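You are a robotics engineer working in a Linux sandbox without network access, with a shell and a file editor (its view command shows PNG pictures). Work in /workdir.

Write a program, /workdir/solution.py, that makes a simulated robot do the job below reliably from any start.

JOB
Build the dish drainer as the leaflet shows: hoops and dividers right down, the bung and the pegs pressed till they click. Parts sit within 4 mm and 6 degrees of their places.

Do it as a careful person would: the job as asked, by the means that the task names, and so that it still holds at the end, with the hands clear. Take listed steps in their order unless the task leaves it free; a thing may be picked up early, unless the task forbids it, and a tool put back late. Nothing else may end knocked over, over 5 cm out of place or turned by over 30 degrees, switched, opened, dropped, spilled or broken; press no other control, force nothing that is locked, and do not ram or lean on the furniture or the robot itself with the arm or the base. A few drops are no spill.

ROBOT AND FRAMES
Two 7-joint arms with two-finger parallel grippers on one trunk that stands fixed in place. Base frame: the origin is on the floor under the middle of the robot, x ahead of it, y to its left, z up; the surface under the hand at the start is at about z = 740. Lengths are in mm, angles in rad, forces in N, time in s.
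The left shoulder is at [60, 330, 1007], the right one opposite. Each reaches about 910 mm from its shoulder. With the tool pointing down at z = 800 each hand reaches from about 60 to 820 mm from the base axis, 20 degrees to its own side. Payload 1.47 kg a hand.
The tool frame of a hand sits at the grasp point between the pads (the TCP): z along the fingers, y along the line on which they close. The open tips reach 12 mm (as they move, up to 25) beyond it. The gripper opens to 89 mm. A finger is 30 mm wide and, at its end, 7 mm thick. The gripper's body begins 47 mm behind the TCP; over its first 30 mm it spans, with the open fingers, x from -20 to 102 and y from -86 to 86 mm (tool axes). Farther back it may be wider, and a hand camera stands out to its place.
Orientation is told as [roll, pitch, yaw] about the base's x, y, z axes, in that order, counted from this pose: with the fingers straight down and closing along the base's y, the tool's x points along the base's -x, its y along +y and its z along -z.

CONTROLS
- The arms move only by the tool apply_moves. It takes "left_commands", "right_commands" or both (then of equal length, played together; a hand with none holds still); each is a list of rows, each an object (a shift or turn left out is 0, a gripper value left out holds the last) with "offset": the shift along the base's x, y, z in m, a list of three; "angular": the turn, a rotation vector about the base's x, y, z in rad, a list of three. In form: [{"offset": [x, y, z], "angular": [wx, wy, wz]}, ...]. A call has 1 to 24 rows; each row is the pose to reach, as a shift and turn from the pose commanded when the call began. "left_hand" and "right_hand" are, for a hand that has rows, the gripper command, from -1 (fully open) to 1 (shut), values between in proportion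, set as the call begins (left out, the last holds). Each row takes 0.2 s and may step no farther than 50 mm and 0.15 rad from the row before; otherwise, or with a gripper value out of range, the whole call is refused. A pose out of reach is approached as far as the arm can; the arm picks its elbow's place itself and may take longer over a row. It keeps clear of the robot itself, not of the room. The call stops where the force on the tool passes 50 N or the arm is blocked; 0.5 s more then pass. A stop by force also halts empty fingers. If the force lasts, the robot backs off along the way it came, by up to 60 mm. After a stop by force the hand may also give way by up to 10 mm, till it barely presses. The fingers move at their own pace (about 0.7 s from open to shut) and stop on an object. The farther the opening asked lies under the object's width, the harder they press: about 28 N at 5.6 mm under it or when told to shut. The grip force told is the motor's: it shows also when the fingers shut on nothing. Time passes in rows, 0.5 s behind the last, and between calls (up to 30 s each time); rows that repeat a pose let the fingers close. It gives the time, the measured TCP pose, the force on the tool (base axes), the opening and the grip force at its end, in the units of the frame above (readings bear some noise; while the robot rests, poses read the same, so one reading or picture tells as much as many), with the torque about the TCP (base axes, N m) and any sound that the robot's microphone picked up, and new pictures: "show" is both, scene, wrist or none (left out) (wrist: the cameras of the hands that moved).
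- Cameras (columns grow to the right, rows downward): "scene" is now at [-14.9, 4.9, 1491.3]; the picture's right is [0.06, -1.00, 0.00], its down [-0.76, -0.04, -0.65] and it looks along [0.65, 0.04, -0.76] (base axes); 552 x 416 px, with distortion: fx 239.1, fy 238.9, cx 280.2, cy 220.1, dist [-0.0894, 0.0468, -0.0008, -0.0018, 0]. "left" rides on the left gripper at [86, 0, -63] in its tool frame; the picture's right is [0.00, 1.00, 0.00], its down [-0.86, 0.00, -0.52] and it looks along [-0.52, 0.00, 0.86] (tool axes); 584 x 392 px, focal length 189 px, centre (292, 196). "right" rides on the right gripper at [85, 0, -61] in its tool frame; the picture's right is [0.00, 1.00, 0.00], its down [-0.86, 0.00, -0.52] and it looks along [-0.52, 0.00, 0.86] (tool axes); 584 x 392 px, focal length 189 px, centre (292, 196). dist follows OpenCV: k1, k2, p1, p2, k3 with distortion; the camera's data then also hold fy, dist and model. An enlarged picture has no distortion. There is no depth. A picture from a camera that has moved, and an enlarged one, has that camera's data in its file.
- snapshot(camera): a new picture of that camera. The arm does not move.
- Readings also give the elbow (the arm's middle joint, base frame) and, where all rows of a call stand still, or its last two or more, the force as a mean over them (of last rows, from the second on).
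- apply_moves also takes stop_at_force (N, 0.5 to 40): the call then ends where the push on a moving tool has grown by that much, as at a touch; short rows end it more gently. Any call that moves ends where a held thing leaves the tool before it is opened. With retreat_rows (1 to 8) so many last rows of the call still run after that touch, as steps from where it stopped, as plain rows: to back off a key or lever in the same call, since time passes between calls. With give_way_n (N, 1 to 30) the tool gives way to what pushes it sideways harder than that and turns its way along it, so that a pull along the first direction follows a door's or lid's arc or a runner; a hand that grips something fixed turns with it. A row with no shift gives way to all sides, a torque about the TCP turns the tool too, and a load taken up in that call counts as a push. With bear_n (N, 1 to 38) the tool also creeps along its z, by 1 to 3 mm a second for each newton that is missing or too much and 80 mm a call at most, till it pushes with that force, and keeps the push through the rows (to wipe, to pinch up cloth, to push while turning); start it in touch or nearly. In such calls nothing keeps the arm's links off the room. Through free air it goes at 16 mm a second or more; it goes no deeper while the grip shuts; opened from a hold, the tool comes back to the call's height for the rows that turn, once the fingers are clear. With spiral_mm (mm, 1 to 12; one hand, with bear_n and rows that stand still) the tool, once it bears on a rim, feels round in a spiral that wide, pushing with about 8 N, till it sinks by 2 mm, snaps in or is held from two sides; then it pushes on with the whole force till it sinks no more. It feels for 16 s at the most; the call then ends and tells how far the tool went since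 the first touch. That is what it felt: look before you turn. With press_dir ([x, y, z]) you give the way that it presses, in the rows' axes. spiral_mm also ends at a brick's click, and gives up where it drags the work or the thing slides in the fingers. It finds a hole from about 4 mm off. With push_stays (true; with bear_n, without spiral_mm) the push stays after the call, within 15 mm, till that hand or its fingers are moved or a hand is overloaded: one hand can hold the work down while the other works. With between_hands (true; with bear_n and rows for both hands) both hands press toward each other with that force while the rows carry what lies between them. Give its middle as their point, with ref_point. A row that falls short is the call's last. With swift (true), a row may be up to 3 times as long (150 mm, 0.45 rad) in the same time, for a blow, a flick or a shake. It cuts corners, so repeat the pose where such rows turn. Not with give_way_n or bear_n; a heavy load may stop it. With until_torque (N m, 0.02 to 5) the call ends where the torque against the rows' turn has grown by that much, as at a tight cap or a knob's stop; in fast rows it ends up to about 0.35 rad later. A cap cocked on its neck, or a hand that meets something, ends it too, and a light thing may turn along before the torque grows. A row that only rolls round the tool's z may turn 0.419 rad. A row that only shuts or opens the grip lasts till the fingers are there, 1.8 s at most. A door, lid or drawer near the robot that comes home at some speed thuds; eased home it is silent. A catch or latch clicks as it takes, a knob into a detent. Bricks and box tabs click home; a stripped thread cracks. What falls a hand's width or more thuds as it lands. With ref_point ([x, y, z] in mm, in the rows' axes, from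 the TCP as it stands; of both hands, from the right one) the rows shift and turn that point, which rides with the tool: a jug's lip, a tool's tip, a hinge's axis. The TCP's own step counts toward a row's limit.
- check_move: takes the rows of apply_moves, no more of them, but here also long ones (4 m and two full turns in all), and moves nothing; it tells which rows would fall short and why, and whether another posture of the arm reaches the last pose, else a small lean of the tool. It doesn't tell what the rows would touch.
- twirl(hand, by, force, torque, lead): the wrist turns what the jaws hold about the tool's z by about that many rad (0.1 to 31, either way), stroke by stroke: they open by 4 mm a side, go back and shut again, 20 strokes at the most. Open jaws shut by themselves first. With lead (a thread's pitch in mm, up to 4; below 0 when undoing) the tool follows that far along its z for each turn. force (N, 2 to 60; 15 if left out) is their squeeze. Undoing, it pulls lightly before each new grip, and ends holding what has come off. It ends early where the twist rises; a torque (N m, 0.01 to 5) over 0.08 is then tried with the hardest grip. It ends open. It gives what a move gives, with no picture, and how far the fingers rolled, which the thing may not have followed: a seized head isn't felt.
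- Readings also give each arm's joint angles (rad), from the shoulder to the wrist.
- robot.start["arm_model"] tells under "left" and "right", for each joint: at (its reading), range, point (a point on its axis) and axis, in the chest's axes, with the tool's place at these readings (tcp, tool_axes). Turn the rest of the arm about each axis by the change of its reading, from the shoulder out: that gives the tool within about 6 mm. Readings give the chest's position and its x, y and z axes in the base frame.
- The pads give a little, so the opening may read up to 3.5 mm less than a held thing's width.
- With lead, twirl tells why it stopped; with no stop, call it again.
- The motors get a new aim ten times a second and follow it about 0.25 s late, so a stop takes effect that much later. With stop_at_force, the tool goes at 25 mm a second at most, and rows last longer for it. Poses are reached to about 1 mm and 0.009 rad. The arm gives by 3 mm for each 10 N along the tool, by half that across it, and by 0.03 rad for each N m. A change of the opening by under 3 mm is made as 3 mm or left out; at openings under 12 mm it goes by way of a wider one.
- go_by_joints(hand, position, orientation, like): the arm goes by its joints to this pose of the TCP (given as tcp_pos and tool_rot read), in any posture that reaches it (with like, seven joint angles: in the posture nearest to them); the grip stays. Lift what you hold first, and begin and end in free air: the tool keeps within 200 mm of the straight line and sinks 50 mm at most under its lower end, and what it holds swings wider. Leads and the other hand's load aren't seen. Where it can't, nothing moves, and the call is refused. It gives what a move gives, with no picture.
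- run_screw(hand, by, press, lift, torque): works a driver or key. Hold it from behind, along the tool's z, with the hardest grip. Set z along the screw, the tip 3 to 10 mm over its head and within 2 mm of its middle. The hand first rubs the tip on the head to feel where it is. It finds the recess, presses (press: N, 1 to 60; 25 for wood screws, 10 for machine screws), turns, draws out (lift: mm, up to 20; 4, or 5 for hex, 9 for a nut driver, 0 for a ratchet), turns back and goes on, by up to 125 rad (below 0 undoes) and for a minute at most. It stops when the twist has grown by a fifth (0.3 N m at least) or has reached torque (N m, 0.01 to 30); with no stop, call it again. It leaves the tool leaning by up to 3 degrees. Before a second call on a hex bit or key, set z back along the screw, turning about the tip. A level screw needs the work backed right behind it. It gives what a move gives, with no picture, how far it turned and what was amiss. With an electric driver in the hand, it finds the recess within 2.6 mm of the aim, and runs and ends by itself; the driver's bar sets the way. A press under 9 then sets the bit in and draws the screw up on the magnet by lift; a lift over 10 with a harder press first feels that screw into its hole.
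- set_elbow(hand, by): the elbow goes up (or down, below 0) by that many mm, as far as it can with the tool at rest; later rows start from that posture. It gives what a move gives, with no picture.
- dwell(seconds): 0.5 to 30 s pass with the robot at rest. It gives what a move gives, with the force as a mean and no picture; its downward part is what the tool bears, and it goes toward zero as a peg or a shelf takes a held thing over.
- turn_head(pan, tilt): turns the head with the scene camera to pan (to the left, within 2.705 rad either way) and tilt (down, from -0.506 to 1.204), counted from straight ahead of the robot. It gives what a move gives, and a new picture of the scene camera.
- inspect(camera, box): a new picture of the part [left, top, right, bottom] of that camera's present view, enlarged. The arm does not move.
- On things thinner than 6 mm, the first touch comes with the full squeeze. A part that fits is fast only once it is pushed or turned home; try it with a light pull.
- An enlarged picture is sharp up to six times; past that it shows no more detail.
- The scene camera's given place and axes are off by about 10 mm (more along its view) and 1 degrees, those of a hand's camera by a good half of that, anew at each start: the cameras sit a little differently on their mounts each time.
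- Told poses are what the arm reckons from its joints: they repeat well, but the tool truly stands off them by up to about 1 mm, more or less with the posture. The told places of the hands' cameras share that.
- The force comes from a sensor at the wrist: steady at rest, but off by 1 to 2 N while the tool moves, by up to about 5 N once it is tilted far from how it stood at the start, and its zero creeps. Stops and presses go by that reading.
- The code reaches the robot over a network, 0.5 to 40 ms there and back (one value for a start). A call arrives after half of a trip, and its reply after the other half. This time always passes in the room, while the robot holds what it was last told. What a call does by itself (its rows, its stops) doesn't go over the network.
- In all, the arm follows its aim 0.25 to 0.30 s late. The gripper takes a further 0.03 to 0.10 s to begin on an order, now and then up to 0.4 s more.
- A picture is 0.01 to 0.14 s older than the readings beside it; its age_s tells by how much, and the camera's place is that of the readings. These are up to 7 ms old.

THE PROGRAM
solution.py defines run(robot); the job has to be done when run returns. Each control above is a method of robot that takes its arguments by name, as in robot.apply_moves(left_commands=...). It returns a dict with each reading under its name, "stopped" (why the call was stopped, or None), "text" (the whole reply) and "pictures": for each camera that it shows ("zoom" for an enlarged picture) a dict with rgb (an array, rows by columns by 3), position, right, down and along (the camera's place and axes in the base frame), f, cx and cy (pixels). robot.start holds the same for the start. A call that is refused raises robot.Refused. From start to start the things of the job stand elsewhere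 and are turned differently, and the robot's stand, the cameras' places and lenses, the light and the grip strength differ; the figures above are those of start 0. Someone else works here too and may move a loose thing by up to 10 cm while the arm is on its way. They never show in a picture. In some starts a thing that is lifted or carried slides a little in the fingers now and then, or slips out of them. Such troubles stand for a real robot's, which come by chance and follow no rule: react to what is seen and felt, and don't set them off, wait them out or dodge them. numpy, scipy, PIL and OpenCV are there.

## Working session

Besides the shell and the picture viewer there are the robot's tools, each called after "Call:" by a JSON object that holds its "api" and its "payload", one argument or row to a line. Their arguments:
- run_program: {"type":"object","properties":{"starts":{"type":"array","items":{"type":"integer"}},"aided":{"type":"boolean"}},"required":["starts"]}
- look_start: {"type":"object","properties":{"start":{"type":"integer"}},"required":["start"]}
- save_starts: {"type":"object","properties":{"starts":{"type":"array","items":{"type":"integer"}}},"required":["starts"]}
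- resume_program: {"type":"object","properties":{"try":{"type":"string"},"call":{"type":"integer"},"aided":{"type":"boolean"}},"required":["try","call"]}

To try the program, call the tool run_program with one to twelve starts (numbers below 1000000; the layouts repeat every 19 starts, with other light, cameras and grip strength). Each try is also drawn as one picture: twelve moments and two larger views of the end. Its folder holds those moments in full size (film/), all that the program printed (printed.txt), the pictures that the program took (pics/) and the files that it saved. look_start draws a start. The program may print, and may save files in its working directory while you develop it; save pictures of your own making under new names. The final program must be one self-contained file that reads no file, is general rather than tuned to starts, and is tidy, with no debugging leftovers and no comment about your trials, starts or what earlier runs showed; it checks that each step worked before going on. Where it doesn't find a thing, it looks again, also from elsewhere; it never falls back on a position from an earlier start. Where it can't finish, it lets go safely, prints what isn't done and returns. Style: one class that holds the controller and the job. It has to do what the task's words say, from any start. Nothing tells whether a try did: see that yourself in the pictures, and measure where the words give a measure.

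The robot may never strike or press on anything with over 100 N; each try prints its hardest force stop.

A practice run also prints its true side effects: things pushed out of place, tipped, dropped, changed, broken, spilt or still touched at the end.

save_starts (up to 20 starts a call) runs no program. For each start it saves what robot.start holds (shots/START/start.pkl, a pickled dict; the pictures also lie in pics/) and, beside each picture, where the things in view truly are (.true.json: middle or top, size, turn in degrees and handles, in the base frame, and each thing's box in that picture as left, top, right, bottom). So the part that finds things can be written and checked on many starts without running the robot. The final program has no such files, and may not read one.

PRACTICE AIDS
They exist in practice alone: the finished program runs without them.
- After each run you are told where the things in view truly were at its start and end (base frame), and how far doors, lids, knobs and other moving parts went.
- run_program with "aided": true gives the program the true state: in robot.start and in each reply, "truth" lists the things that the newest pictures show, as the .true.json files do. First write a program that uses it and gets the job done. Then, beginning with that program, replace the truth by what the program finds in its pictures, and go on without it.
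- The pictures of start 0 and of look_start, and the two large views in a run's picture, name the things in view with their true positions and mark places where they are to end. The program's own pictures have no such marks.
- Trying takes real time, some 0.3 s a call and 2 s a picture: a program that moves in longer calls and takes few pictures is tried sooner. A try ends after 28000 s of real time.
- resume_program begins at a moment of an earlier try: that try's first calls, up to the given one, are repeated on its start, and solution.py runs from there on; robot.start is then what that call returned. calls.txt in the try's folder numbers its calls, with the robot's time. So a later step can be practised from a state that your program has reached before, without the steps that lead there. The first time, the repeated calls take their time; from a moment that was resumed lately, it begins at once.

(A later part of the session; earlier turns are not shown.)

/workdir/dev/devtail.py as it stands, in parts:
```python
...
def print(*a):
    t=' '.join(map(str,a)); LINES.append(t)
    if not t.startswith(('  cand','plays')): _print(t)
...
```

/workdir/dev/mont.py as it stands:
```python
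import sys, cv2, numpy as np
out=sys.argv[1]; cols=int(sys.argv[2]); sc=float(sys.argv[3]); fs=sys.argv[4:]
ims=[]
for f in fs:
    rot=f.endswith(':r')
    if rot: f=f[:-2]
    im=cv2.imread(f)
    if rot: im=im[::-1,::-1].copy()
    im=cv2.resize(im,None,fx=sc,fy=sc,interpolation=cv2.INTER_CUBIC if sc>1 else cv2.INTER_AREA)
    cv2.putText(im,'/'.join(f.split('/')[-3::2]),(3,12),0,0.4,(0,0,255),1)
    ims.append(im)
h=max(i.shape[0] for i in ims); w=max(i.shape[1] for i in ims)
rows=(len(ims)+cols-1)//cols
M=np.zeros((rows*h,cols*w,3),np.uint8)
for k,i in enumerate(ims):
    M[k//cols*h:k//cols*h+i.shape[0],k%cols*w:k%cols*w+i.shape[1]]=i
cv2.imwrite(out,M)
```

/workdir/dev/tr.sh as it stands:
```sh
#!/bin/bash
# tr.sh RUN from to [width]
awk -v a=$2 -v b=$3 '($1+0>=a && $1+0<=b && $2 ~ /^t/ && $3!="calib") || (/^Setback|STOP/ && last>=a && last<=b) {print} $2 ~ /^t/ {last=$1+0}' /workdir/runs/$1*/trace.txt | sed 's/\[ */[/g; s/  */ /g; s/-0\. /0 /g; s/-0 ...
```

Call:
{"api": "run_program", "payload": {
  "starts": [47,48,49,50],
  "aided": true
}}

```text
start 47: the program ran to its end; ended at 1679 s after 1109 calls; force stops 0; side effects: none; picture: runs/022_start47/film.png
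truly, at the start (base frame, mm): drainer base middle [575.0, 49.0, 769.0], turned -91.0 degrees; plate hoop middle [658.0, 252.0, 802.0], turned -91.0 degrees; plate hoop middle [659.0, 295.0, 802.0], turned -91.0 degrees; plate hoop middle [660.0, 338.0, 802.0], turned -91.0 degrees; plate hoop middle [660.0, 381.0, 802.0], turned -91.0 degrees; plate hoop middle [661.0, 424.0, 802.0], turned -91.0 degrees; flatware caddy middle [582.0, -215.0, 792.0], turned -40.0 degrees; caddy divider middle [504.0, 280.0, 800.0], turned -91.0 degrees; caddy divider middle [505.0, 360.0, 800.0], turned -91.0 degrees; glass peg middle [481.0, -150.0, 803.0], turned -91.0 degrees; glass peg middle [480.0, -208.0, 803.0], turned -91.0 degrees; glass peg middle [479.0, -266.0, 803.0], turned -91.0 degrees; glass peg middle [478.0, -324.0, 803.0], turned -91.0 degrees; drain bung middle [623.0, -343.0, 767.0], turned -39.0 degrees; beige kit board middle [585.0, 49.0, 758.0], turned -91.0 degrees
truly, at the end (base frame, mm): drainer base middle [575.0, 49.0, 769.0], turned -91.0 degrees; plate hoop middle [616.0, 31.0, 808.0], turned -91.0 degrees; plate hoop middle [616.0, 65.0, 808.0], turned -91.0 degrees; plate hoop middle [617.0, 98.0, 808.0], turned -91.0 degrees; plate hoop middle [618.0, 132.0, 808.0], turned -91.0 degrees; plate hoop middle [619.0, 166.0, 808.0], turned -91.0 degrees; flatware caddy middle [615.0, -52.0, 814.0], turned -90.0 degrees; caddy divider middle [497.0, 234.0, 777.0], turned -35.0 degrees; caddy divider middle [632.0, -52.0, 826.0], turned -90.0 degrees; glass peg middle [506.0, 168.0, 826.0], turned -124.0 degrees; glass peg middle [505.0, 104.0, 826.0], turned -75.0 degrees; glass peg middle [504.0, 40.0, 826.0], turned -66.0 degrees; glass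 peg middle [503.0, -24.0, 826.0], turned -64.0 degrees; drain bung middle [503.0, -72.0, 780.0], turned -11.0 degrees
Setback: the bung is not where it was.
  HEARD 67 thud
DROP bung call 67 row 4/22 at [ 672. -314.  903.]
Setback: the bung slipped out of the fingers.
DROP hoop call 215 row 11/15 at [617. 166. 911.]
Setback: the hoop slipped out of the fingers.
Setback: no hand can get at the hoop.
Setback: no hand can get at the hoop.
Setback: no hand can get at the hoop.
Setback: no hand can get at the hoop.
Setback: no hand can get at the hoop.
Setback: no hand can get at the hoop.
SKIP hoop
DROP caddy call 265 row 5/16 at [ 590. -175.  888.]
Setback: the caddy slipped out of the fingers.
Setback: the caddy doesn't go into its place.
Setback: the caddy doesn't go into its place.
  HEARD 386 thud
DROP divider call 386 row 7/21 at [508. 272. 984.]
Setback: the divider slipped out of the fingers.
Setback: no loose divider is to be seen.
Setback: no loose divider is to be seen.
Setback: no loose divider is to be seen.
Setback: no loose divider is to be seen.
Setback: no loose divider is to be seen.
Setback: no loose divider is to be seen.
Setback: no loose divider is to be seen.
SKIP divider
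DROP peg call 936 row 6/16 at [490. -31. 913.]
Setback: the peg slipped out of the fingers.
DROP peg call 1039 row 12/16 at [504.  40. 914.]
Setback: the peg slipped out of the fingers.
The drainer is built.
calls 1109 real 1967 cpu 93

start 48: the program ran to its end; ended at 1307 s after 831 calls; force stops 1, the hardest at 64 N; side effects: none; picture: runs/022_start48/film.png
truly, at the start (base frame, mm): drainer base middle [588.0, 105.0, 769.0], turned -90.0 degrees; plate hoop middle [668.0, 310.0, 802.0], turned -90.0 degrees; plate hoop middle [668.0, 353.0, 802.0], turned -90.0 degrees; plate hoop middle [667.0, 396.0, 802.0], turned -90.0 degrees; plate hoop middle [667.0, 439.0, 802.0], turned -90.0 degrees; plate hoop middle [667.0, 482.0, 802.0], turned -90.0 degrees; flatware caddy middle [705.0, -145.0, 792.0], turned 104.0 degrees; caddy divider middle [513.0, 335.0, 800.0], turned -90.0 degrees; caddy divider middle [512.0, 415.0, 800.0], turned -90.0 degrees; glass peg middle [499.0, -95.0, 803.0], turned -90.0 degrees; glass peg middle [499.0, -153.0, 803.0], turned -90.0 degrees; glass peg middle [500.0, -211.0, 803.0], turned -90.0 degrees; glass peg middle [500.0, -269.0, 803.0], turned -90.0 degrees; drain bung middle [659.0, -289.0, 767.0], turned -177.0 degrees; beige kit board middle [598.0, 105.0, 758.0], turned -90.0 degrees
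truly, at the end (base frame, mm): drainer base middle [589.0, 105.0, 769.0], turned -90.0 degrees; plate hoop middle [630.0, 88.0, 808.0], turned -90.0 degrees; plate hoop middle [630.0, 122.0, 808.0], turned -90.0 degrees; plate hoop middle [630.0, 156.0, 808.0], turned -90.0 degrees; plate hoop middle [630.0, 190.0, 808.0], turned -90.0 degrees; plate hoop middle [630.0, 224.0, 808.0], turned -90.0 degrees; flatware caddy middle [631.0, 6.0, 814.0], turned 90.0 degrees; caddy divider middle [649.0, 5.0, 826.0], turned -90.0 degrees; caddy divider middle [613.0, 5.0, 826.0], turned 90.0 degrees; glass peg middle [518.0, 223.0, 826.0], turned -53.0 degrees; glass peg middle [518.0, 159.0, 826.0], turned -127.0 degrees; glass peg middle [399.0, -161.0, 755.0], turned 115.0 degrees; glass peg middle [518.0, 30.0, 826.0], turned -57.0 degrees; drain bung middle [519.0, -17.0, 779.0], turned 50.0 degrees
DROP bung call 43 row 7/17 at [ 596. -168.  857.]
Setback: the bung slipped out of the fingers.
Setback: the right hand can't take the bung over.
  STOP 131 stopped in row 4 (left hand): the force on the tool passed its limit at 64 N (the readings are from after the stop); the commanded pose is now the mea
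Setback: the left hand was stopped: stopped in row 4 (left hand): the force on the tool passed its limit at 64 N (the readings are from after the stop); the commanded pose is now the measured one.
Setback: the bung doesn't go into its place.
DROP hoop call 264 row 3/14 at [666. 298. 910.]
Setback: the hoop slipped out of the fingers.
DROP caddy call 405 row 3/12 at [ 698. -133.  886.]
Setback: the caddy slipped out of the fingers.
  HEARD 479 thud
DROP divider call 479 row 6/23 at [512. 415. 982.]
Setback: the divider slipped out of the fingers.
DROP peg call 580 row 3/16 at [ 500. -140.  912.]
Setback: the peg slipped out of the fingers.
DROP peg call 654 row 1/16 at [ 499. -211.  913.]
Setback: the peg slipped out of the fingers.
Setback: the peg is not where it was.
Setback: the peg is not where it was.
Setback: the peg is not where it was.
Setback: the peg is not where it was.
Setback: the peg is not where it was.
Setback: the peg is not where it was.
SKIP peg
The drainer is built.
calls 831 real 1713 cpu 150

start 49: the program ran to its end; ended at 379 s after 266 calls; force stops 0; side effects: wj dr caddy is still touched; picture: runs/022_start49/film.png
truly, at the start (base frame, mm): drainer base middle [650.0, 155.0, 769.0], turned -90.0 degrees; plate hoop middle [730.0, 360.0, 802.0], turned -90.0 degrees; plate hoop middle [730.0, 403.0, 802.0], turned -90.0 degrees; plate hoop middle [730.0, 446.0, 802.0], turned -90.0 degrees; plate hoop middle [730.0, 489.0, 802.0], turned -90.0 degrees; plate hoop middle [730.0, 532.0, 802.0], turned -90.0 degrees; flatware caddy middle [703.0, -93.0, 792.0], turned -43.0 degrees; caddy divider middle [575.0, 385.0, 800.0], turned -90.0 degrees; caddy divider middle [575.0, 465.0, 800.0], turned -90.0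 degrees; glass peg middle [560.0, -45.0, 803.0], turned -90.0 degrees; glass peg middle [560.0, -103.0, 803.0], turned -90.0 degrees; glass peg middle [560.0, -161.0, 803.0], turned -90.0 degrees; glass peg middle [560.0, -219.0, 803.0], turned -90.0 degrees; drain bung middle [627.0, -204.0, 767.0], turned 84.0 degrees; beige kit board middle [660.0, 155.0, 758.0], turned -90.0 degrees
truly, at the end (base frame, mm): drainer base middle [650.0, 155.0, 769.0], turned -90.0 degrees; plate hoop middle [691.0, 137.0, 808.0], turned -90.0 degrees; plate hoop middle [691.0, 171.0, 808.0], turned -90.0 degrees; plate hoop middle [691.0, 205.0, 808.0], turned -90.0 degrees; plate hoop middle [692.0, 239.0, 808.0], turned -90.0 degrees; plate hoop middle [692.0, 273.0, 808.0], turned -90.0 degrees; flatware caddy middle [206.0, -372.0, 1044.0], turned -88.0 degrees; caddy divider middle [575.0, 385.0, 800.0], turned -90.0 degrees; caddy divider middle [575.0, 465.0, 800.0], turned -90.0 degrees; glass peg middle [560.0, -45.0, 803.0], turned -90.0 degrees; glass peg middle [560.0, -103.0, 803.0], turned -90.0 degrees; glass peg middle [560.0, -161.0, 803.0], turned -90.0 degrees; glass peg middle [560.0, -219.0, 803.0], turned -90.0 degrees; drain bung middle [580.0, 33.0, 779.0], turned -165.0 degrees
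  HEARD 43 thud
DROP bung call 43 row 5/22 at [ 627. -204.  918.]
Setback: the bung slipped out of the fingers.
DROP hoop call 150 row 3/14 at [728. 433. 910.]
Setback: the hoop slipped out of the fingers.
DROP caddy call 246 row 10/17 at [692.  21. 887.]
Setback: the caddy slipped out of the fingers.
 if traces else None
           ~~~~~~~~~~~~~^^^^^^^^^^^^^^^^^^^^^^^
  File "solution.py", line 1171, in make_out
    sightings = best_fit(views, [part], freedoms, self.things(), [pose @ inverse(poses[0]) for pose in poses])
  File "solution.py", line 487, in best_fit
    sightings = fit(views, parts, freedoms, others, reach)
  File "solution.py", line 471, in fit
    sightings = [sight(view, part, parts + without(others, *parts), reach) for view in views for part in parts]
                 ~~~~~^^^^^^^^^^^^^^^^^^^^^^^^^^^^^^^^^^^^^^^^^^^^^^^^^^^^
  File "solution.py", line 383, in sight
    apart = norm(project(view, inner)[:, None] - project(view, points)).min(1) > 7 * pixels_per_mm
                 ~~~~~~~~~~~~~~~~~~~~~~~~~~~~~~^~~~~~~~~~~~~~~~~~~~~~~
numpy._core._exceptions._ArrayMemoryError: Unable to allocate 62.5 GiB for an array with shape (63204, 66401, 2) and data type float64

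calls 266 real 539 cpu 39

start 50: the program ran to its end; ended at 1022 s after 683 calls; force stops 0; side effects: none; picture: runs/022_start50/film.png
truly, at the start (base frame, mm): drainer base middle [574.0, -36.0, 769.0], turned 87.0 degrees; plate hoop middle [674.0, 174.0, 802.0], turned -90.0 degrees; plate hoop middle [674.0, 217.0, 802.0], turned -90.0 degrees; plate hoop middle [673.0, 260.0, 802.0], turned -90.0 degrees; plate hoop middle [673.0, 303.0, 802.0], turned -90.0 degrees; plate hoop middle [673.0, 346.0, 802.0], turned -90.0 degrees; flatware caddy middle [609.0, -474.0, 789.0], turned -46.0 degrees; caddy divider middle [519.0, 198.0, 800.0], turned -90.0 degrees; caddy divider middle [518.0, 278.0, 800.0], turned -90.0 degrees; glass peg middle [505.0, -232.0, 803.0], turned -90.0 degrees; glass peg middle [506.0, -290.0, 803.0], turned -90.0 degrees; glass peg middle [506.0, -348.0, 803.0], turned -90.0 degrees; glass peg middle [506.0, -406.0, 803.0], turned -90.0 degrees; drain bung middle [684.0, -312.0, 767.0], turned -43.0 degrees; beige kit board middle [605.0, -31.0, 758.0], turned -90.0 degrees
truly, at the end (base frame, mm): drainer base middle [574.0, -37.0, 769.0], turned 87.0 degrees; plate hoop middle [526.0, -152.0, 808.0], turned -93.0 degrees; plate hoop middle [527.0, -119.0, 808.0], turned -93.0 degrees; plate hoop middle [529.0, -84.0, 808.0], turned 87.0 degrees; plate hoop middle [531.0, -50.0, 808.0], turned -93.0 degrees; plate hoop middle [532.0, -16.0, 808.0], turned -93.0 degrees; flatware caddy middle [536.0, 65.0, 814.0], turned 88.0 degrees; caddy divider middle [553.0, 65.0, 826.0], turned -92.0 degrees; caddy divider middle [519.0, 66.0, 826.0], turned 88.0 degrees; glass peg middle [647.0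, 34.0, 825.0], turned -16.0 degrees; glass peg middle [644.0, -30.0, 826.0], turned -81.0 degrees; glass peg middle [641.0, -94.0, 826.0], turned -75.0 degrees; glass peg middle [637.0, -158.0, 826.0], turned -65.0 degrees; drain bung middle [649.0, 82.0, 779.0], turned 26.0 degrees
DROP bung call 43 row 11/18 at [653.  -1. 845.]
Setback: the bung slipped out of the fingers.
Setback: the fingers can't take the bung this way.
Setback: the fingers can't take the bung this way.
DROP hoop call 214 row 10/17 at [561.  -7. 926.]
Setback: the hoop slipped out of the fingers.
  HEARD 326 thud
DROP caddy call 326 row 2/24 at [ 609. -488.  899.]
Setback: the caddy slipped out of the fingers.
Setback: the caddy had to be laid down for a better grip.
DROP divider call 447 row 2/18 at [517. 279. 921.]
Setback: the divider slipped out of the fingers.
DROP peg call 515 row 3/24 at [ 505. -231.  960.]
Setback: the peg slipped out of the fingers.
DROP peg call 605 row 3/18 at [ 506. -348.  936.]
Setback: the peg slipped out of the fingers.
The drainer is built.
calls 683 real 1394 cpu 75
```

```bash
cd /workdir && bash dev/tr.sh 022_start47 210 470 200 | grep -v "press" | awk '!/survey/ || !s[$4$5$6]++' | head -70
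```

```text
211 t276 grip p [660.8 423.7 855.9] F [0.2 0.2 0.2] gap 12.0 g 27.5 
Setback: the hoop slipped out of the fingers.
221 t288 locate
235 t315 stray l:hoo 145/160 l:hoo 187/188 l:hoo 119/154 s:hoo 184/184 at [618.7 165.4 807.4] d [33.2 -4.3 34.4] up [0. 0. 100.] foot 758.3 TRUE [619. 166. 808.] tilt 0
235 t315 survey base [574. 48.5 775. ] -90.9 cad[580 -215 794] n8
Setback: no hand can get at the hoop.
238 t315 survey base [573.9 48.5 775. ] -90.8 cad[580 -215 794] n8
Setback: no hand can get at the hoop.
Setback: no hand can get at the hoop.
Setback: no hand can get at the hoop.
Setback: no hand can get at the hoop.
Setback: no hand can get at the hoop.
253 t315 plan caddy right tilt 0 cost 8 q4 1.96 q7 -0.6
258 t325 look r:cad 188/234 s:cad 171/210 at [582.4 -215.3 791.9] d [1.9 -0.1 -2.4] up [0 0. 100.]
261 t329 grip p [581.9 -215.1 827.2] F [-0.5 -0.3 0.2] gap 55.2 g 27.4 
Setback: the caddy slipped out of the fingers.
271 t340 locate
285 t365 stray r:cad 180/232 r:cad 193/272 r:cad 234/265 s:cad 257/266 at [590.2 -172.4 792.3] d [16.7 -3.4 19.2] up [0 0. 100.] foot 752.2 TRUE [590. -173. 792.] tilt 0
285 t365 plan caddy right tilt 0 cost 7 q4 1.87 q7 -0.3
289 t373 look r:cad 205/234 s:cad 200/203 at [590.2 -172.6 791.5] d [0. -0.3 -0.8] up [0 0. 100.] foot 751.3 TRUE [590. -173. 792.] tilt 0
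292 t377 grip p [590.1 -172.3 827.1] F [0.2 0.3 -0.2] gap 55.2 g 27.7 
297 t383 aim r:cad 132/187 r:bas 0/0 s:cad 109/119 s:bas 130/130 [-0.7 -0.3 0. ][0. 0 0] [-0.8 0. 0.1] miss [0.4 -0.2 -1. ] [0. -0.2 0 ]
298 t385 line miss [0.7 0.8 0 ] [0. 0. 0.]
299 t386 line miss [-0.5 0.4 0 ] [0. 0. 0.]
300 t387 down h 11.0 p [615.4 -50.3 860.9] F [-0.4 0.1 -0.1] gap 55.2 g 27.6 
302 t392 down h 11.0 p [614.4 -50.6 860.9] F [0.5 0.1 1. ] gap 55.2 g 27.4 
305 t393 aim r:cad 143/188 r:bas 0/0 s:cad 87/121 s:bas 133/133 [1.3 -1.1 -0.1][0. 0 0] [0.6 0.9 -0.8] miss [0.8 1. 2.1] [0. -0.9 0. ]
306 t395 line miss [0.3 0.3 0 ] [0. 0. 0.]
307 t396 down h 9.9 p [612.2 -51.4 861.8] F [0.2 0.1 0.5] gap 55.2 g 28.0 
310 t402 down h 9.6 p [612.3 -50.7 861.5] F [0.9 0.7 2.5] gap 55.2 g 27.4 
313 t404 aim r:cad 144/188 r:bas 0/0 s:cad 112/119 s:bas 132/133 [-0.7 0.2 0 ][0. 0 0] [-0.2 0.8 0 ] miss [-0.8 -0.9 -1.2] [0. 0.6 0 ]
314 t406 line miss [-0.3 0.2 0 ] [0. 0. 0.]
315 t407 down h 9.4 p [613.4 -51.8 860. ] F [0.2 0.2 0.4] gap 55.2 g 27.6 
318 t414 down h 6.7 p [614.1 -51.8 857.3] F [0. 0.8 2.1] gap 54.8 g 27.8 
Setback: the caddy doesn't go into its place.
323 t420 survey base [573.8 48.5 775. ] -90.9 n6
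327 t425 aim r:cad 138/181 r:bas 0/0 s:cad 114/119 s:bas 131/131 [-0.2 -0.9 -0.1][0. 0 0] [-0.2 0.6 -0.3] miss [0.4 0. -0.3] [0. -1.7 0 ]
328 t427 line miss [-0.6 -0.4 0 ] [0. 0. 0.]
329 t427 line miss [0 -0.4 0 ] [0. 0. 0.]
330 t429 down h 9.4 p [612.7 -51.8 859.6] F [0.5 0.1 0. ] gap 54.8 g 27.8 
333 t435 down h 6.6 p [613.8 -52.4 856.8] F [0.1 -0.2 3.2] gap 54.8 g 27.4 
336 t436 aim r:cad 136/176 r:bas 0/0 s:cad 110/120 s:bas 133/133 [-0.2 -0.4 0 ][0. 0 0] [-0.5 0.8 -0.2] miss [0.2 0 -0.2] [0. -1.8 0 ]
337 t438 line miss [-1.4 0.2 0 ] [0. 0. 0.]
338 t439 line miss [0.7 -0.9 0 ] [0. 0. 0.]
340 t441 down h 9.8 p [611.7 -51.9 859.8] F [0.2 0.6 -0.1] gap 54.8 g 27.4 
343 t448 down h 6.7 p [612.3 -52.2 856.7] F [0.4 0.8 2.2] gap 54.8 g 28.0 
346 t449 aim r:cad 110/169 r:bas 0/0 s:cad 110/117 s:bas 130/130 [0.6 1.1 0. ][0 0 0.] [0.1 0.1 0.1] miss [0.8 0.1 -1.3] [0. -2.1 0 ]
347 t451 line miss [-0.7 -0.6 0 ] [0. 0. 0.]
348 t452 line miss [0.3 0.2 0 ] [0. 0. 0.]
349 t453 down h 10.5 p [611.5 -51.8 859.1] F [0.5 0.4 -0.2] gap 54.8 g 27.3 
353 t462 down h 6.4 p [612.8 -52.1 855.1] F [-0.3 0.2 2.5] gap 54.8 g 27.6 
Setback: the caddy doesn't go into its place.
362 t473 aim r:cad 140/163 r:bas 0/0 s:cad 106/117 s:bas 129/130 [-0.1 0 0. ][0. 0 0.] [-0.1 -0.1 0.1] miss [0.9 0 -0.7] [0 -3. 0]
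363 t475 line miss [-0.5 0.8 0 ] [0. 0. 0.]
364 t475 line miss [-0.5 -0.6 0 ] [0. 0. 0.]
366 t477 down h 11.1 p [610.4 -51.7 858.8] F [0.1 0.7 -1.1] gap 54.8 g 27.2 
368 t482 down h 1.3 p [610.1 -52.9 848.8] F [-0.8 -1.9 1.4] gap 54.8 g 27.4 
372 t484 check r:cad 182/198 r:bas 7/7 s:cad 78/89 s:bas 128/128 miss [-0.6 -0.2 -0.7] [-0.3 0.6 -0.1]
372 t484 plan divider left tilt 15 cost 37 q4 2.28 q7 -1.9
379 t496 look l:div 43/45 s:div 64/64 at [504.1 280.3 800.5] d [1.7 0.7 -0.1] up [-1. 0 100.]
382 t499 grip p [503.5 285.4 858.4] F [0. 0.1 0.3] gap 4.0 g 26.2 
Setback: the divider slipped out of the fingers.
392 t509 locate
405 t533 stray l:div 23/108 l:div 6/99 l:div 42/110 s:div 38/102 at [509.2 225.5 772.1] d [7.9 -11.2 -0.9] up [-60. -77. 22.] foot 738.7 TRUE [497. 233. 777.] tilt 84
424 t568 stray l:div 0/0 l:div 0/0 l:div 0/0 s:div 0/0 at [871.7 87.6 777.4] d [34.7 -59.3 4.3] up [34. -93. 12.] foot 753.4 TRUE [497. 233. 777.] tilt 84
441 t592 survey base [573.6 48.5 775.1] -90.9 n5
441 t592 plan divider left tilt 15 cost 37 q4 2.24 q7 1.1
448 t602 look l:div 60/88 s:div 68/69 at [504.7 361.2 800.4] d [1. 1.6 -0.1] up [0. 0. 100.]
451 t605 grip p [505.2 365.5 858.6] F [-0.4 0. 0. ] gap 4.0 g 25.3 
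456 t613 aim l:div 72/76 l:bas 26/26 l:cad 203/212 s:div 93/95 s:bas 126/126 s:cad 97/105 [0. 0.8 -0.3][-0.1 0. 0 ] [-0.1 -0.4 0.9] [0.6 -0.4 0 ][0 0. -0.1] miss [-1.1 -0.3 -0.9] [-0.1 0. 0.7]
```

```bash
cd /workdir && bash dev/tr.sh 022_start48 40 200 200 | grep -v "press miss" | head -50; echo; bash dev/tr.sh 022_start48 650 730 220
```

```text
49 t74 locate
63 t100 stray r:bun 54/62 r:bun 58/60 r:bun 55/55 s:bun 53/53 at [617.3 -190.6 764.6] d [-2.2 -1. -6.8] up [80. -40. -45.] foot 751.6 TRUE [618. -190. 765.] tilt 117
63 t100 survey base [588.3 105. 773.4] -89.8 cad[707 -145 789] bun[617 -191 765] n13
63 t100 plan bung left tilt 20 cost 84 q4 0.80 q7 0.4 <lambda> pinch [0. 0. 12.] w 30 overlap 4.5
68 t110 look l:bun 63/63 s:bun 22/22 at [617.7 -189.9 764.2] d [0.4 0.7 -0.4] up [80. -40. -44.] foot 751.2 TRUE [618. -190. 765.] tilt 117
72 t116 grip p [608.4 -190.9 785.4] F [0.4 0.4 -0.5] gap 28.7 g 27.8 
81 t131 aim r:bun 14/14 s:bun 24/24 [-0.4 -0.1 -0.3] miss [-0.1 0.6 -0.7] [-3. -0.1 0.2]
84 t136 grip p [338. -11.2 894.1] F [2.1 -4. 4.3] gap 18.0 g 27.8 
Setback: the right hand can't take the bung over.
90 t151 laid p [330. 20.3 774.5] F [-0.2 0. 1.1] gap 28.7 g 28.3 
97 t158 locate
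111 t185 stray r:bun 0/0 r:bun 15/45 r:bun 0/0 s:bun 7/39 at [960.9 -152.1 784.5] d [118.8 -51.9 13.1] up [-92. 31. 24.] foot 768.8 TRUE [329. 8. 753.] tilt 117
125 t212 stray l:bun 0/0 l:bun 0/0 l:bun 0/0 s:bun 0/55 at [961.5 713.2 812.8] d [102.8 141.4 41.4] up [-34. -91. 26.] foot 797.2 TRUE [329. 8. 753.] tilt 117
 STOP 131 stopped in row 4 (left hand): the force on the tool passed its limit at 64 N (the readings are from after the stop)
Setback: the left hand was stopped: stopped in row 4 (left hand): the force on the tool passed its limit at 64 N (the readings are from after the stop)
136 t228 locate
149 t253 stray r:bun 0/0 r:bun 8/46 r:bun 0/0 s:bun 5/30 at [957.9 -145.5 790.8] d [117.1 -44.6 19.4] up [83. 20. -52.] foot 777.2 TRUE [329. 8. 753.] tilt 117
163 t281 stray l:bun 0/0 l:bun 0/0 l:bun 0/0 s:bun 8/68 at [953.1 721.8 771.9] d [93.4 156. 0.5] up [-4. -72. -70.] foot 757.1 TRUE [329. 8. 753.] tilt 117
176 t308 stray l:bun 60/61 l:bun 65/65 l:bun 52/53 s:bun 63/64 at [328.6 8. 752.6] d [-37.9 -9.4 -18.8] up [-21. -87. -45.] foot 739.6 TRUE [329. 8. 753.] tilt 117
176 t308 survey base [588.3 104.9 773.4] -89.8 cad[707 -145 789] bun[329 8 753] n13
176 t308 plan bung right tilt 14 cost 67 q4 2.41 q7 0.2 <lambda> pinch [0. 0. 12.] w 30 overlap 7.0
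181 t322 look r:bun 51/51 s:bun 0/0 at [328.6 7.7 752.7] d [0 -0.3 0.1] up [-21. -87. -45.] foot 739.8 TRUE [329. 8. 753.] tilt 117
184 t327 grip p [325.2 12. 770.7] F [0.2 -0.2 0.7] gap 28.7 g 27.8 
193 t345 aim l:bun 15/15 s:bun 18/18 [0.2 -0.1 0. ] miss [-0.3 0.3 0.2] [1. -0.7 0 ]
196 t350 grip p [340.4 38.4 897.3] F [1.9 3.4 4.3] gap 17.1 g 28.4 

650 t990 grip p [499.3 -211.2 845.3] F [0.7 -0.1 0.6] gap 14.8 g 27.5 
Setback: the peg slipped out of the fingers.
660 t1000 locate
674 t1025 stray r:peg 114/115 r:peg 129/129 r:peg 126/127 s:peg 137/137 at [398.4 -160.9 753.7] d [-14.8 -10.8 -17.9] up [-80. -57. -16.] foot 739.0 TRUE [399. -161. 755.] tilt 99
674 t1025 survey base [588.6 104.8 773.5] -90.0 peg[398 -161 754] n2
674 t1025 plan peg right tilt 0 cost 19 q4 2.42 q7 -0.1 <lambda> pinch [0. 0. 5.] w 19.4 overlap 7.0
679 t1043 look r:peg 44/104 s:peg 126/126 at [395. -160.2 755.6] d [-3.4 0.8 2. ] up [-85. -53. -5.] foot 746.1 TRUE [399. -161. 755.] tilt 99
Setback: the peg is not where it was.
684 t1047 locate
698 t1072 stray r:peg 115/115 r:peg 130/130 r:peg 127/127 s:peg 135/136 at [398.5 -160.9 753.8] d [-14.4 -10.4 -17.6] up [-80. -57. -16.] foot 739.2 TRUE [399. -161. 755.] tilt 99
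698 t1072 survey base [588.6 104.7 773.5] -90.0 peg[399 -161 754] n2
698 t1072 plan peg right tilt 0 cost 19 q4 2.42 q7 -0.1 <lambda> pinch [0. 0. 5.] w 19.4 overlap 7.0
703 t1090 look r:peg 46/104 s:peg 126/128 at [395.4 -160.7 755. ] d [-3.1 0.2 1.2] up [-84. -54. -6.] foot 745.0 TRUE [399. -161. 755.] tilt 99
Setback: the peg is not where it was.
708 t1094 locate
722 t1117 stray r:peg 115/115 r:peg 130/130 r:peg 127/127 s:peg 136/137 at [398.5 -160.8 753.7] d [-15.2 -10.8 -17.7] up [-81. -57. -16.] foot 739.1 TRUE [399. -161. 755.] tilt 99
722 t1117 survey base [588.6 104.7 773.4] -90.0 peg[398 -161 754] n2
722 t1117 plan peg right tilt 0 cost 19 q4 2.42 q7 -0.1 <lambda> pinch [0. 0. 5.] w 19.4 overlap 7.0
727 t1134 look r:peg 37/104 s:peg 125/125 at [395.5 -160.4 755.6] d [-3. 0.5 1.8] up [-84. -54. -6.] foot 745.4 TRUE [399. -161. 755.] tilt 99
Setback: the peg is not where it was.
```

```bash
cd /workdir && cat > dev/t_calls.py <<'E'
import sys,pickle,glob,numpy as np
log=pickle.load(open(glob.glob(f'/workdir/runs/{sys.argv[1]}*/tape.pkl')[0],'rb'))
for n in range(int(sys.argv[2]),int(sys.argv[3])+1):
    name,k,r=log[n]
    if name=='inspect': print(n,name,k); continue
    h=k.get('hand') or ('left' if 'left_commands' in k else 'right')
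    rows=k.get(h+'_commands',[])
    print(n,name,h,len(rows),np.round(1000*np.array(rows[-1]['offset'])) if rows else '',{a:b for a,b in k.items() if a not in(h+'_commands','hand','like','position','orientation')},r[h+'_tcp_pos'],r[h+'_tool_rot'],'F',r[h+'_wrist_force'],'gap',r[h+'_finger_gap'],(r['stopped'] or '')[:60],r.get('heard') or '')
E
python3 dev/t_calls.py 022_start48 90 135; python3 dev/mont.py /tmp/m.png 1 0.5 runs/022_start48/v111_stray.jpg runs/022_start48/v125_stray.jpg runs/022_start47/v405_stray.jpg runs/022_start48/v679_look.jpg && echo ok
```

```text
90 apply_moves left 8 [ -0.   0. -37.] {'stop_at_force': 4.0} [330.0, 20.3, 774.5] [-0.042, 0.267, 1.318] F [-0.2, 0.0, 1.1] gap 28.7 stopped in row 8 (left hand): the force on the tool changed  
91 apply_moves left 1 [0. 0. 0.] {'left_hand': 0.0337078651685393} [329.9, 20.3, 774.4] [-0.042, 0.267, 1.318] F [-0.3, -0.4, 0.6] gap 42.9  
92 apply_moves left 4 [ 0.  0. 45.] {} [329.5, 20.7, 819.7] [-0.043, 0.267, 1.318] F [-0.2, -0.1, 0.3] gap 42.9  
93 apply_moves left 9 [  0.   0. 170.] {} [329.6, 21.0, 989.6] [-0.042, 0.267, 1.317] F [0.1, -0.3, 0.6] gap 42.9  
94 go_by_joints left 0  {} [219.8, 385.1, 1109.7] [-0.002, 0.002, -3.14] F [-1.0, -0.1, 0.0] gap 42.9  
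95 inspect {'camera': 'scene', 'box': [82, 153, 265, 291]}
96 inspect {'camera': 'scene', 'box': [192, 153, 375, 291]}
97 inspect {'camera': 'scene', 'box': [302, 153, 486, 291]}
98 apply_moves right 1 [0. 0. 0.] {'right_hand': -1.0} [220.3, -384.9, 1110.0] [-0.005, 0.0, 3.138] F [0.0, 0.1, 0.2] gap 88.7  
99 go_by_joints right 0  {} [728.3, -348.3, 990.4] [0.0, -0.002, 3.119] F [-0.1, -0.1, 0.9] gap 88.7  
100 apply_moves right 6 [ 24.  -1. -74.] {} [751.8, -349.2, 916.2] [0.0, -0.001, 3.11] F [0.4, 0.0, 0.2] gap 88.7  
101 inspect {'camera': 'right', 'box': [0, 0, 584, 392]}
102 apply_moves right 10 [-25. 215.   0.] {} [726.9, -134.4, 916.3] [-0.002, 0.002, -2.861] F [0.3, 0.0, 0.4] gap 88.7  
103 inspect {'camera': 'right', 'box': [171, 0, 462, 195]}
104 apply_moves right 20 [0. 0. 0.] {} [727.4, -134.3, 916.1] [0.0, -0.002, 1.531] F [0.1, 0.0, 0.5] gap 88.7  
105 inspect {'camera': 'right', 'box': [77, 127, 279, 263]}
106 apply_moves right 24 [-0.  0.  0.] {} [727.3, -133.6, 916.8] [0.002, 0.004, -1.931] F [0.2, 0.0, 0.6] gap 88.7  
107 apply_moves right 11 [-0. -0. -0.] {} [726.2, -134.2, 916.2] [0.002, 0.002, -0.963] F [0.2, 0.1, 0.3] gap 88.7  
108 inspect {'camera': 'right', 'box': [278, 108, 530, 277]}
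109 apply_moves right 6 [-23.  -7.  74.] {} [703.3, -141.4, 990.3] [0.002, 0.002, -0.963] F [-0.1, -0.3, 0.5] gap 88.7  
110 go_by_joints right 0  {} [220.1, -385.1, 1109.9] [0.0, -0.002, 3.14] F [-0.1, -0.4, 0.4] gap 88.7  
111 inspect {'camera': 'scene', 'box': [276, 149, 368, 218]}
112 apply_moves left 1 [0. 0. 0.] {'left_hand': -1.0} [220.0, 384.8, 1109.9] [-0.002, 0.002, -3.142] F [-0.6, -0.2, -0.1] gap 88.7  
113 go_by_joints left 0  {} [728.4, 410.6, 989.2] [-0.003, -0.005, -3.023] F [-0.4, 0.3, 0.6] gap 88.7  
114 apply_moves left 6 [ 24.   3. -73.] {} [751.9, 413.8, 917.0] [0.005, 0.003, -3.023] F [-0.5, 0.2, 0.1] gap 88.7  
115 inspect {'camera': 'left', 'box': [0, 0, 584, 392]}
116 apply_moves left 7 [-25. 118.  -1.] {} [726.1, 532.3, 916.7] [-0.002, 0.002, -2.843] F [-0.2, -0.1, 0.2] gap 88.7  
117 inspect {'camera': 'left', 'box': [166, 0, 466, 202]}
118 apply_moves left 20 [ 1. -1. -0.] {} [726.9, 531.4, 916.0] [0.002, 0.001, 1.534] F [-0.2, -0.1, 0.2] gap 88.7  
119 inspect {'camera': 'left', 'box': [73, 135, 265, 264]}
120 apply_moves left 24 [-0.  0.  0.] {} [726.5, 531.7, 916.1] [0.0, -0.002, -1.925] F [-0.7, 0.8, 0.2] gap 88.7  
121 apply_moves left 11 [0. 0. 0.] {} [726.2, 532.4, 916.7] [-0.003, -0.002, -0.949] F [-0.1, 0.0, 0.4] gap 88.7  
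122 inspect {'camera': 'left', 'box': [291, 114, 531, 275]}
123 apply_moves left 6 [-23.  -7.  73.] {} [703.6, 524.7, 990.2] [-0.003, -0.002, -0.949] F [0.0, 0.0, 0.5] gap 88.7  
124 go_by_joints left 0  {} [220.1, 385.0, 1109.8] [0.0, -0.002, 3.138] F [-0.2, -0.2, 0.2] gap 88.7  
125 inspect {'camera': 'scene', 'box': [115, 142, 207, 211]}
126 go_by_joints left 0  {} [694.0, 553.4, 990.4] [0.0, -0.002, -2.805] F [-0.6, -0.1, 0.4] gap 88.7  
127 apply_moves left 6 [ 22.   8. -74.] {} [715.8, 561.3, 915.7] [0.002, 0.001, -2.797] F [-0.2, 0.0, 0.4] gap 88.7  
128 inspect {'camera': 'left', 'box': [0, 0, 584, 392]}
129 apply_moves left 8 [-64. 136.   1.] {} [664.8, 677.0, 915.5] [-0.033, 0.016, -2.593] F [8.0, -28.2, -1.7] gap 85.3  
130 inspect {'camera': 'left', 'box': [140, 68, 416, 253]}
131 apply_moves left 20 [-13.  20.   1.] {} [661.7, 677.4, 913.9] [-0.058, 0.044, -2.628] F [-2.9, -4.7, 0.4] gap 88.4 stopped in row 4 (left hand): the force on the tool passed i 
132 apply_moves left 6 [-10.  -6.  76.] {} [651.4, 671.3, 989.3] [-0.039, 0.03, -2.653] F [-0.4, -0.1, 0.3] gap 85.5  
133 go_by_joints left 0  {} [220.0, 384.8, 1109.7] [-0.004, 0.0, -3.142] F [-0.5, -0.2, 0.1] gap 85.5  
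134 inspect {'camera': 'scene', 'box': [82, 153, 265, 291]}
135 inspect {'camera': 'scene', 'box': [192, 153, 375, 291]}
ok
```

View /tmp/m.png

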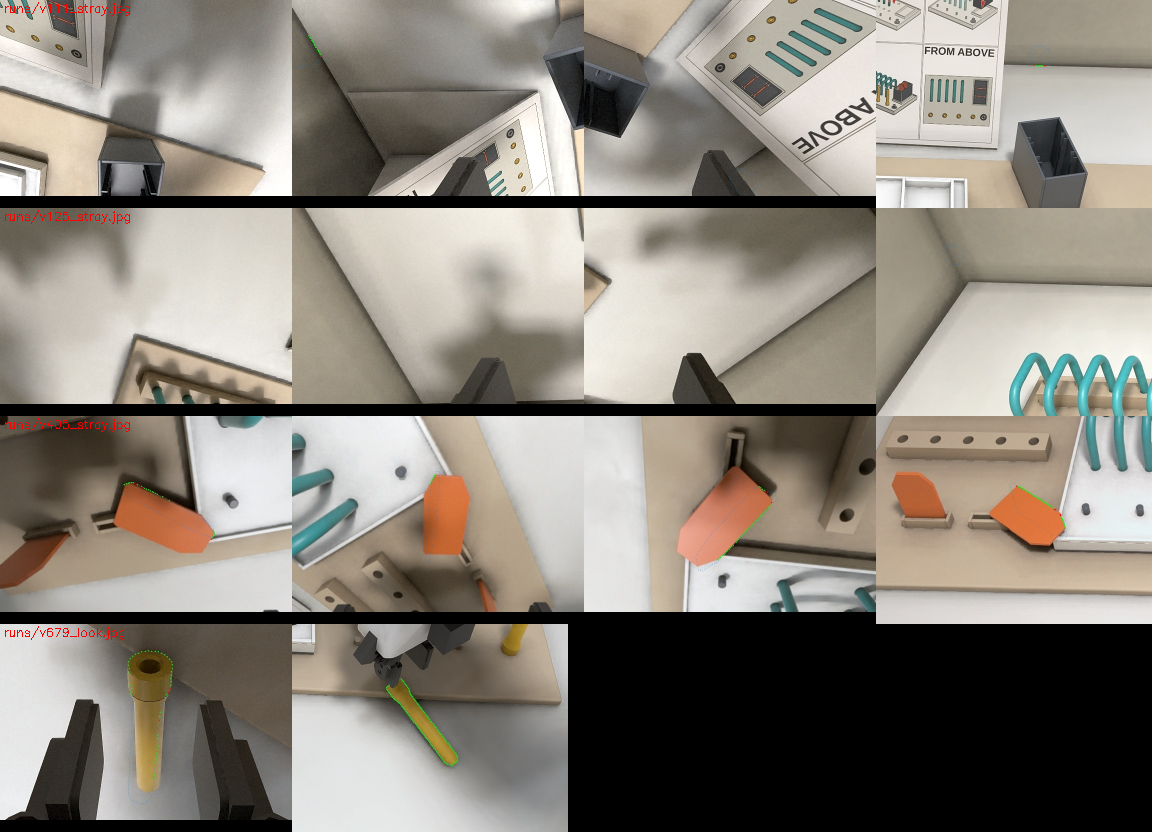

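```bash
cd /workdir && bash dev/tr.sh 022_start48 193 262 200 | grep -v "press" | head -30; bash dev/tr.sh 022_start50 40 175 200 | grep -v "press" | head -30;  python3 dev/mont.py /tmp/m.png 1 1 runs/022_start48/v081_aim.jpg runs/022_start48/v193_aim.jpg runs/022_start48/v205_aim.jpg && echo ok; ls shots | tr '\n' ' '
```

```text
193 t345 aim l:bun 15/15 s:bun 18/18 [0.2 -0.1 0. ] miss [-0.3 0.3 0.2] [1. -0.7 0 ]
196 t350 grip p [340.4 38.4 897.3] F [1.9 3.4 4.3] gap 17.1 g 28.4 
204 t363 aim l:bun 18/27 l:bas 33/35 s:bun 8/19 s:bas 217/217 [-0.1 0.2 0 ][0. 0 0] [-0.2 -0.2 -0.3] miss [0.5 -0.9 3.5] [0.8 -0.2 -0.2]
205 t364 line miss [-0.1 -0.7 0 ] [0. 0. 0.]
206 t366 down h 7.9 p [519.6 -18. 817.8] F [-0.1 0.2 0.4] gap 17.1 g 27.7 
208 t370 down h 8.1 p [519.6 -17.2 818. ] F [1.3 -1.3 2.1] gap 17.1 g 28.2 
211 t372 aim l:bun 19/29 l:bas 33/35 s:bun 10/20 s:bas 217/217 [-0.4 0.2 0 ][0. 0. 0] [-0.4 -0.3 -0.2] miss [0.2 -0.2 -0.1] [1.3 -0.6 0 ]
212 t373 line miss [-0.5 0.2 0 ] [0. 0. 0.]
213 t374 down h 8.5 p [519.2 -18.4 818.2] F [-0.5 0.4 0.2] gap 17.1 g 27.4 
215 t379 down h 8.3 p [519.5 -17.7 818. ] F [1.3 -0.7 2.8] gap 17.1 g 27.4 
218 t380 aim l:bun 22/29 l:bas 35/35 s:bun 10/20 s:bas 214/214 [0.2 0 0 ][0. 0. 0.] [-0.2 -0.2 -0.2] miss [0 0 0.] [1.5 -1.5 0. ]
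219 t382 line miss [-0.2 0. 0 ] [0. 0. 0.]
220 t383 down h 8.8 p [519.1 -18.9 818.5] F [-0.3 0.2 0. ] gap 16.8 g 27.2 
222 t388 down h 8.8 p [518.9 -17.9 818.5] F [1.2 -0.2 2.9] gap 16.8 g 27.8 
Setback: the bung doesn't go into its place.
227 t394 survey base [588.3 104.9 773.3] -89.8 cad[707 -145 789] n12
231 t399 aim l:bun 23/27 l:bas 36/38 s:bun 13/18 s:bas 215/215 [-0.3 0.3 0 ][0. 0 0] [-0.3 -0.4 -0.1] miss [0.2 0.1 0. ] [1.6 -1.6 0. ]
232 t400 line miss [-0.5 0.9 0 ] [0. 0. 0.]
233 t401 line miss [-0.1 -0.1 0 ] [0. 0. 0.]
234 t402 down h 9.2 p [517.4 -18.7 818.8] F [-0.1 0.4 0. ] gap 16.8 g 27.8 
236 t407 down h 9.3 p [516.8 -17.9 818.9] F [1.8 -0.8 1.8] gap 16.8 g 27.8 
239 t408 aim l:bun 20/26 l:bas 34/34 s:bun 16/16 s:bas 199/199 [0.1 -0.1 0. ][0. 0. 0] [-0.2 -0.3 -0.1] miss [-0.5 0.3 0.5] [1.4 0.1 0. ]
240 t410 line miss [0.5 0.5 0 ] [0. 0. 0.]
241 t411 down h 6.4 p [516.1 -18.6 816.4] F [0.3 0. -2.2] gap 16.5 g 27.6 
241 t411 down h 6.4 p [516.1 -18.6 816.4] F [0.3 0. -2.2] gap 16.5 g 27.6 
253 t419 check l:bun 50/50 l:bas 0/0 s:bun 36/36 s:bas 182/182 miss [-0.1 -0.1 0.6] [-0.8 -1.3 0 ]
253 t419 plan hoop left tilt 0 cost 11 q4 1.58 q7 0.0
257 t425 look l:hoo 135/150 s:hoo 140/142 at [668. 310.7 800.4] d [0.6 0.7 -0.1] up [0 0 100.]
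260 t429 grip p [668.4 310.5 854.8] F [-0.1 0.2 0.8] gap 11.6 g 27.2 
Setback: the hoop slipped out of the fingers.
49 t75 locate
63 t100 stray r:bun 53/60 r:bun 0/0 r:bun 58/58 s:bun 56/56 at [667.3 -17. 786.5] d [-120. -26.2 14.5] up [32. -83. -45.] foot 773.5 TRUE [667. -17. 787.] tilt 117
63 t100 survey base [573.7 -36.5 774. ] 87.4 cad[606 -471 792] bun[667 -17 786] n13
63 t100 plan bung right tilt 0 cost 67 q4 1.11 q7 -1.5 <lambda> pinch [0. 0. 12.] w 30 overlap 7.0
68 t112 look r:bun 51/51 s:bun 41/41 at [667.3 -16.6 787.2] d [0 0.3 0.7] up [33. -83. -45.] foot 774.2 TRUE [667. -17. 787.] tilt 117
Setback: the fingers can't take the bung this way.
76 t122 locate
90 t147 stray r:bun 52/60 r:bun 0/0 r:bun 57/57 s:bun 55/55 at [667.4 -16.7 787. ] d [-120. -27. 15.] up [32. -83. -45.] foot 774.0 TRUE [667. -17. 787.] tilt 117
90 t147 survey base [573.7 -36.5 774. ] 87.4 cad[606 -471 792] bun[667 -17 787] n13
90 t147 plan bung right tilt 0 cost 72 q4 1.10 q7 1.7 <lambda> pinch [0. 0. 12.] w 30 overlap 7.0
95 t158 look r:bun 62/62 s:bun 43/43 at [667.6 -16.9 786.7] d [0.3 -0.2 -0.3] up [32. -83. -45.] foot 773.7 TRUE [667. -17. 787.] tilt 117
Setback: the fingers can't take the bung this way.
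103 t168 locate
117 t194 stray r:bun 49/60 r:bun 0/0 r:bun 58/58 s:bun 55/55 at [667.3 -17. 787. ] d [-120.1 -25.4 15. ] up [32. -83. -45.] foot 774.1 TRUE [667. -17. 787.] tilt 117
117 t194 survey base [573.7 -36.5 774. ] 87.4 cad[606 -471 792] bun[667 -17 787] n13
117 t194 plan bung left tilt 14 cost 79 q4 1.37 q7 2.3 <lambda> pinch [0. 0. 12.] w 30 overlap 4.5
122 t207 look l:bun 52/52 s:bun 42/43 at [667.8 -16.5 786.7] d [0.5 0.5 -0.3] up [33. -83. -45.] foot 773.7 TRUE [667. -17. 787.] tilt 117
126 t211 grip p [665.4 -9.7 810.8] F [-0.5 -0.2 0.4] gap 28.4 g 27.6 
134 t223 aim r:bun 13/13 s:bun 14/14 [-0.5 -0.3 -0.1] miss [0.1 -0.1 -0.5] [0.6 -0.1 -0.1]
137 t228 grip p [346.7 -29.9 891.2] F [-0.5 -0.9 -0.4] gap 16.0 g 27.7 
145 t241 aim r:bun 16/18 r:bas 0/0 s:bun 18/18 s:bas 306/306 [0.1 -0.2 0 ][0. 0 0.] [-0.1 0. -0.1] miss [0.4 0.4 -0.6] [-0.5 0.1 -0.3]
146 t242 line miss [0.3 0 0 ] [0. 0. 0.]
147 t244 down h 6.3 p [642.6 76.8 813.7] F [0.3 0.8 0.6] gap 16.0 g 27.8 
147 t244 down h 6.3 p [642.6 76.8 813.7] F [0.3 0.8 0.6] gap 16.0 g 27.8 
159 t253 check r:bun 50/50 r:bas 0/0 s:bun 36/36 s:bas 286/286 miss [0.1 0. 0.1] [0 0.1 0. ]
159 t253 plan hoop left tilt 0 cost 11 q4 1.43 q7 0.3
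166 t266 look l:hoo 133/147 s:hoo 147/147 at [674.3 174.2 800.9] d [0.6 0.1 -0.1] up [0 0 100.]
169 t270 grip p [674.2 173.6 855.9] F [-0.5 0.4 0.3] gap 11.6 g 27.7 
174 t276 aim l:hoo 99/104 l:bas 214/214 s:hoo 126/126 s:bas 259/259 [0.1 0.1 0.1][0. 0. 0] [-0.1 0. 0.1] miss [-0.8 0.2 1.3] [0.2 -0.3 0 ]
175 t278 line miss [0.7 -0.1 0 ] [0. 0. 0.]
0 1 10 11 12 13 14 15 16 17 18 2 3 4 5 6 7 8 9 [ WARN:0@0.018] global loadsave.cpp:275 findDecoder imread_('runs/022_start48/v205_aim.jpg'): can't open/read file: check file path/integrity
Traceback (most recent call last):
  File "/workdir/dev/mont.py", line 9, in <module>
    im=cv2.resize(im,None,fx=sc,fy=sc,interpolation=cv2.INTER_CUBIC if sc>1 else cv2.INTER_AREA)
cv2.error: OpenCV(4.12.0) /io/opencv/modules/imgproc/src/resize.cpp:4208: error: (-215:Assertion failed) !ssize.empty() in function 'resize'
```

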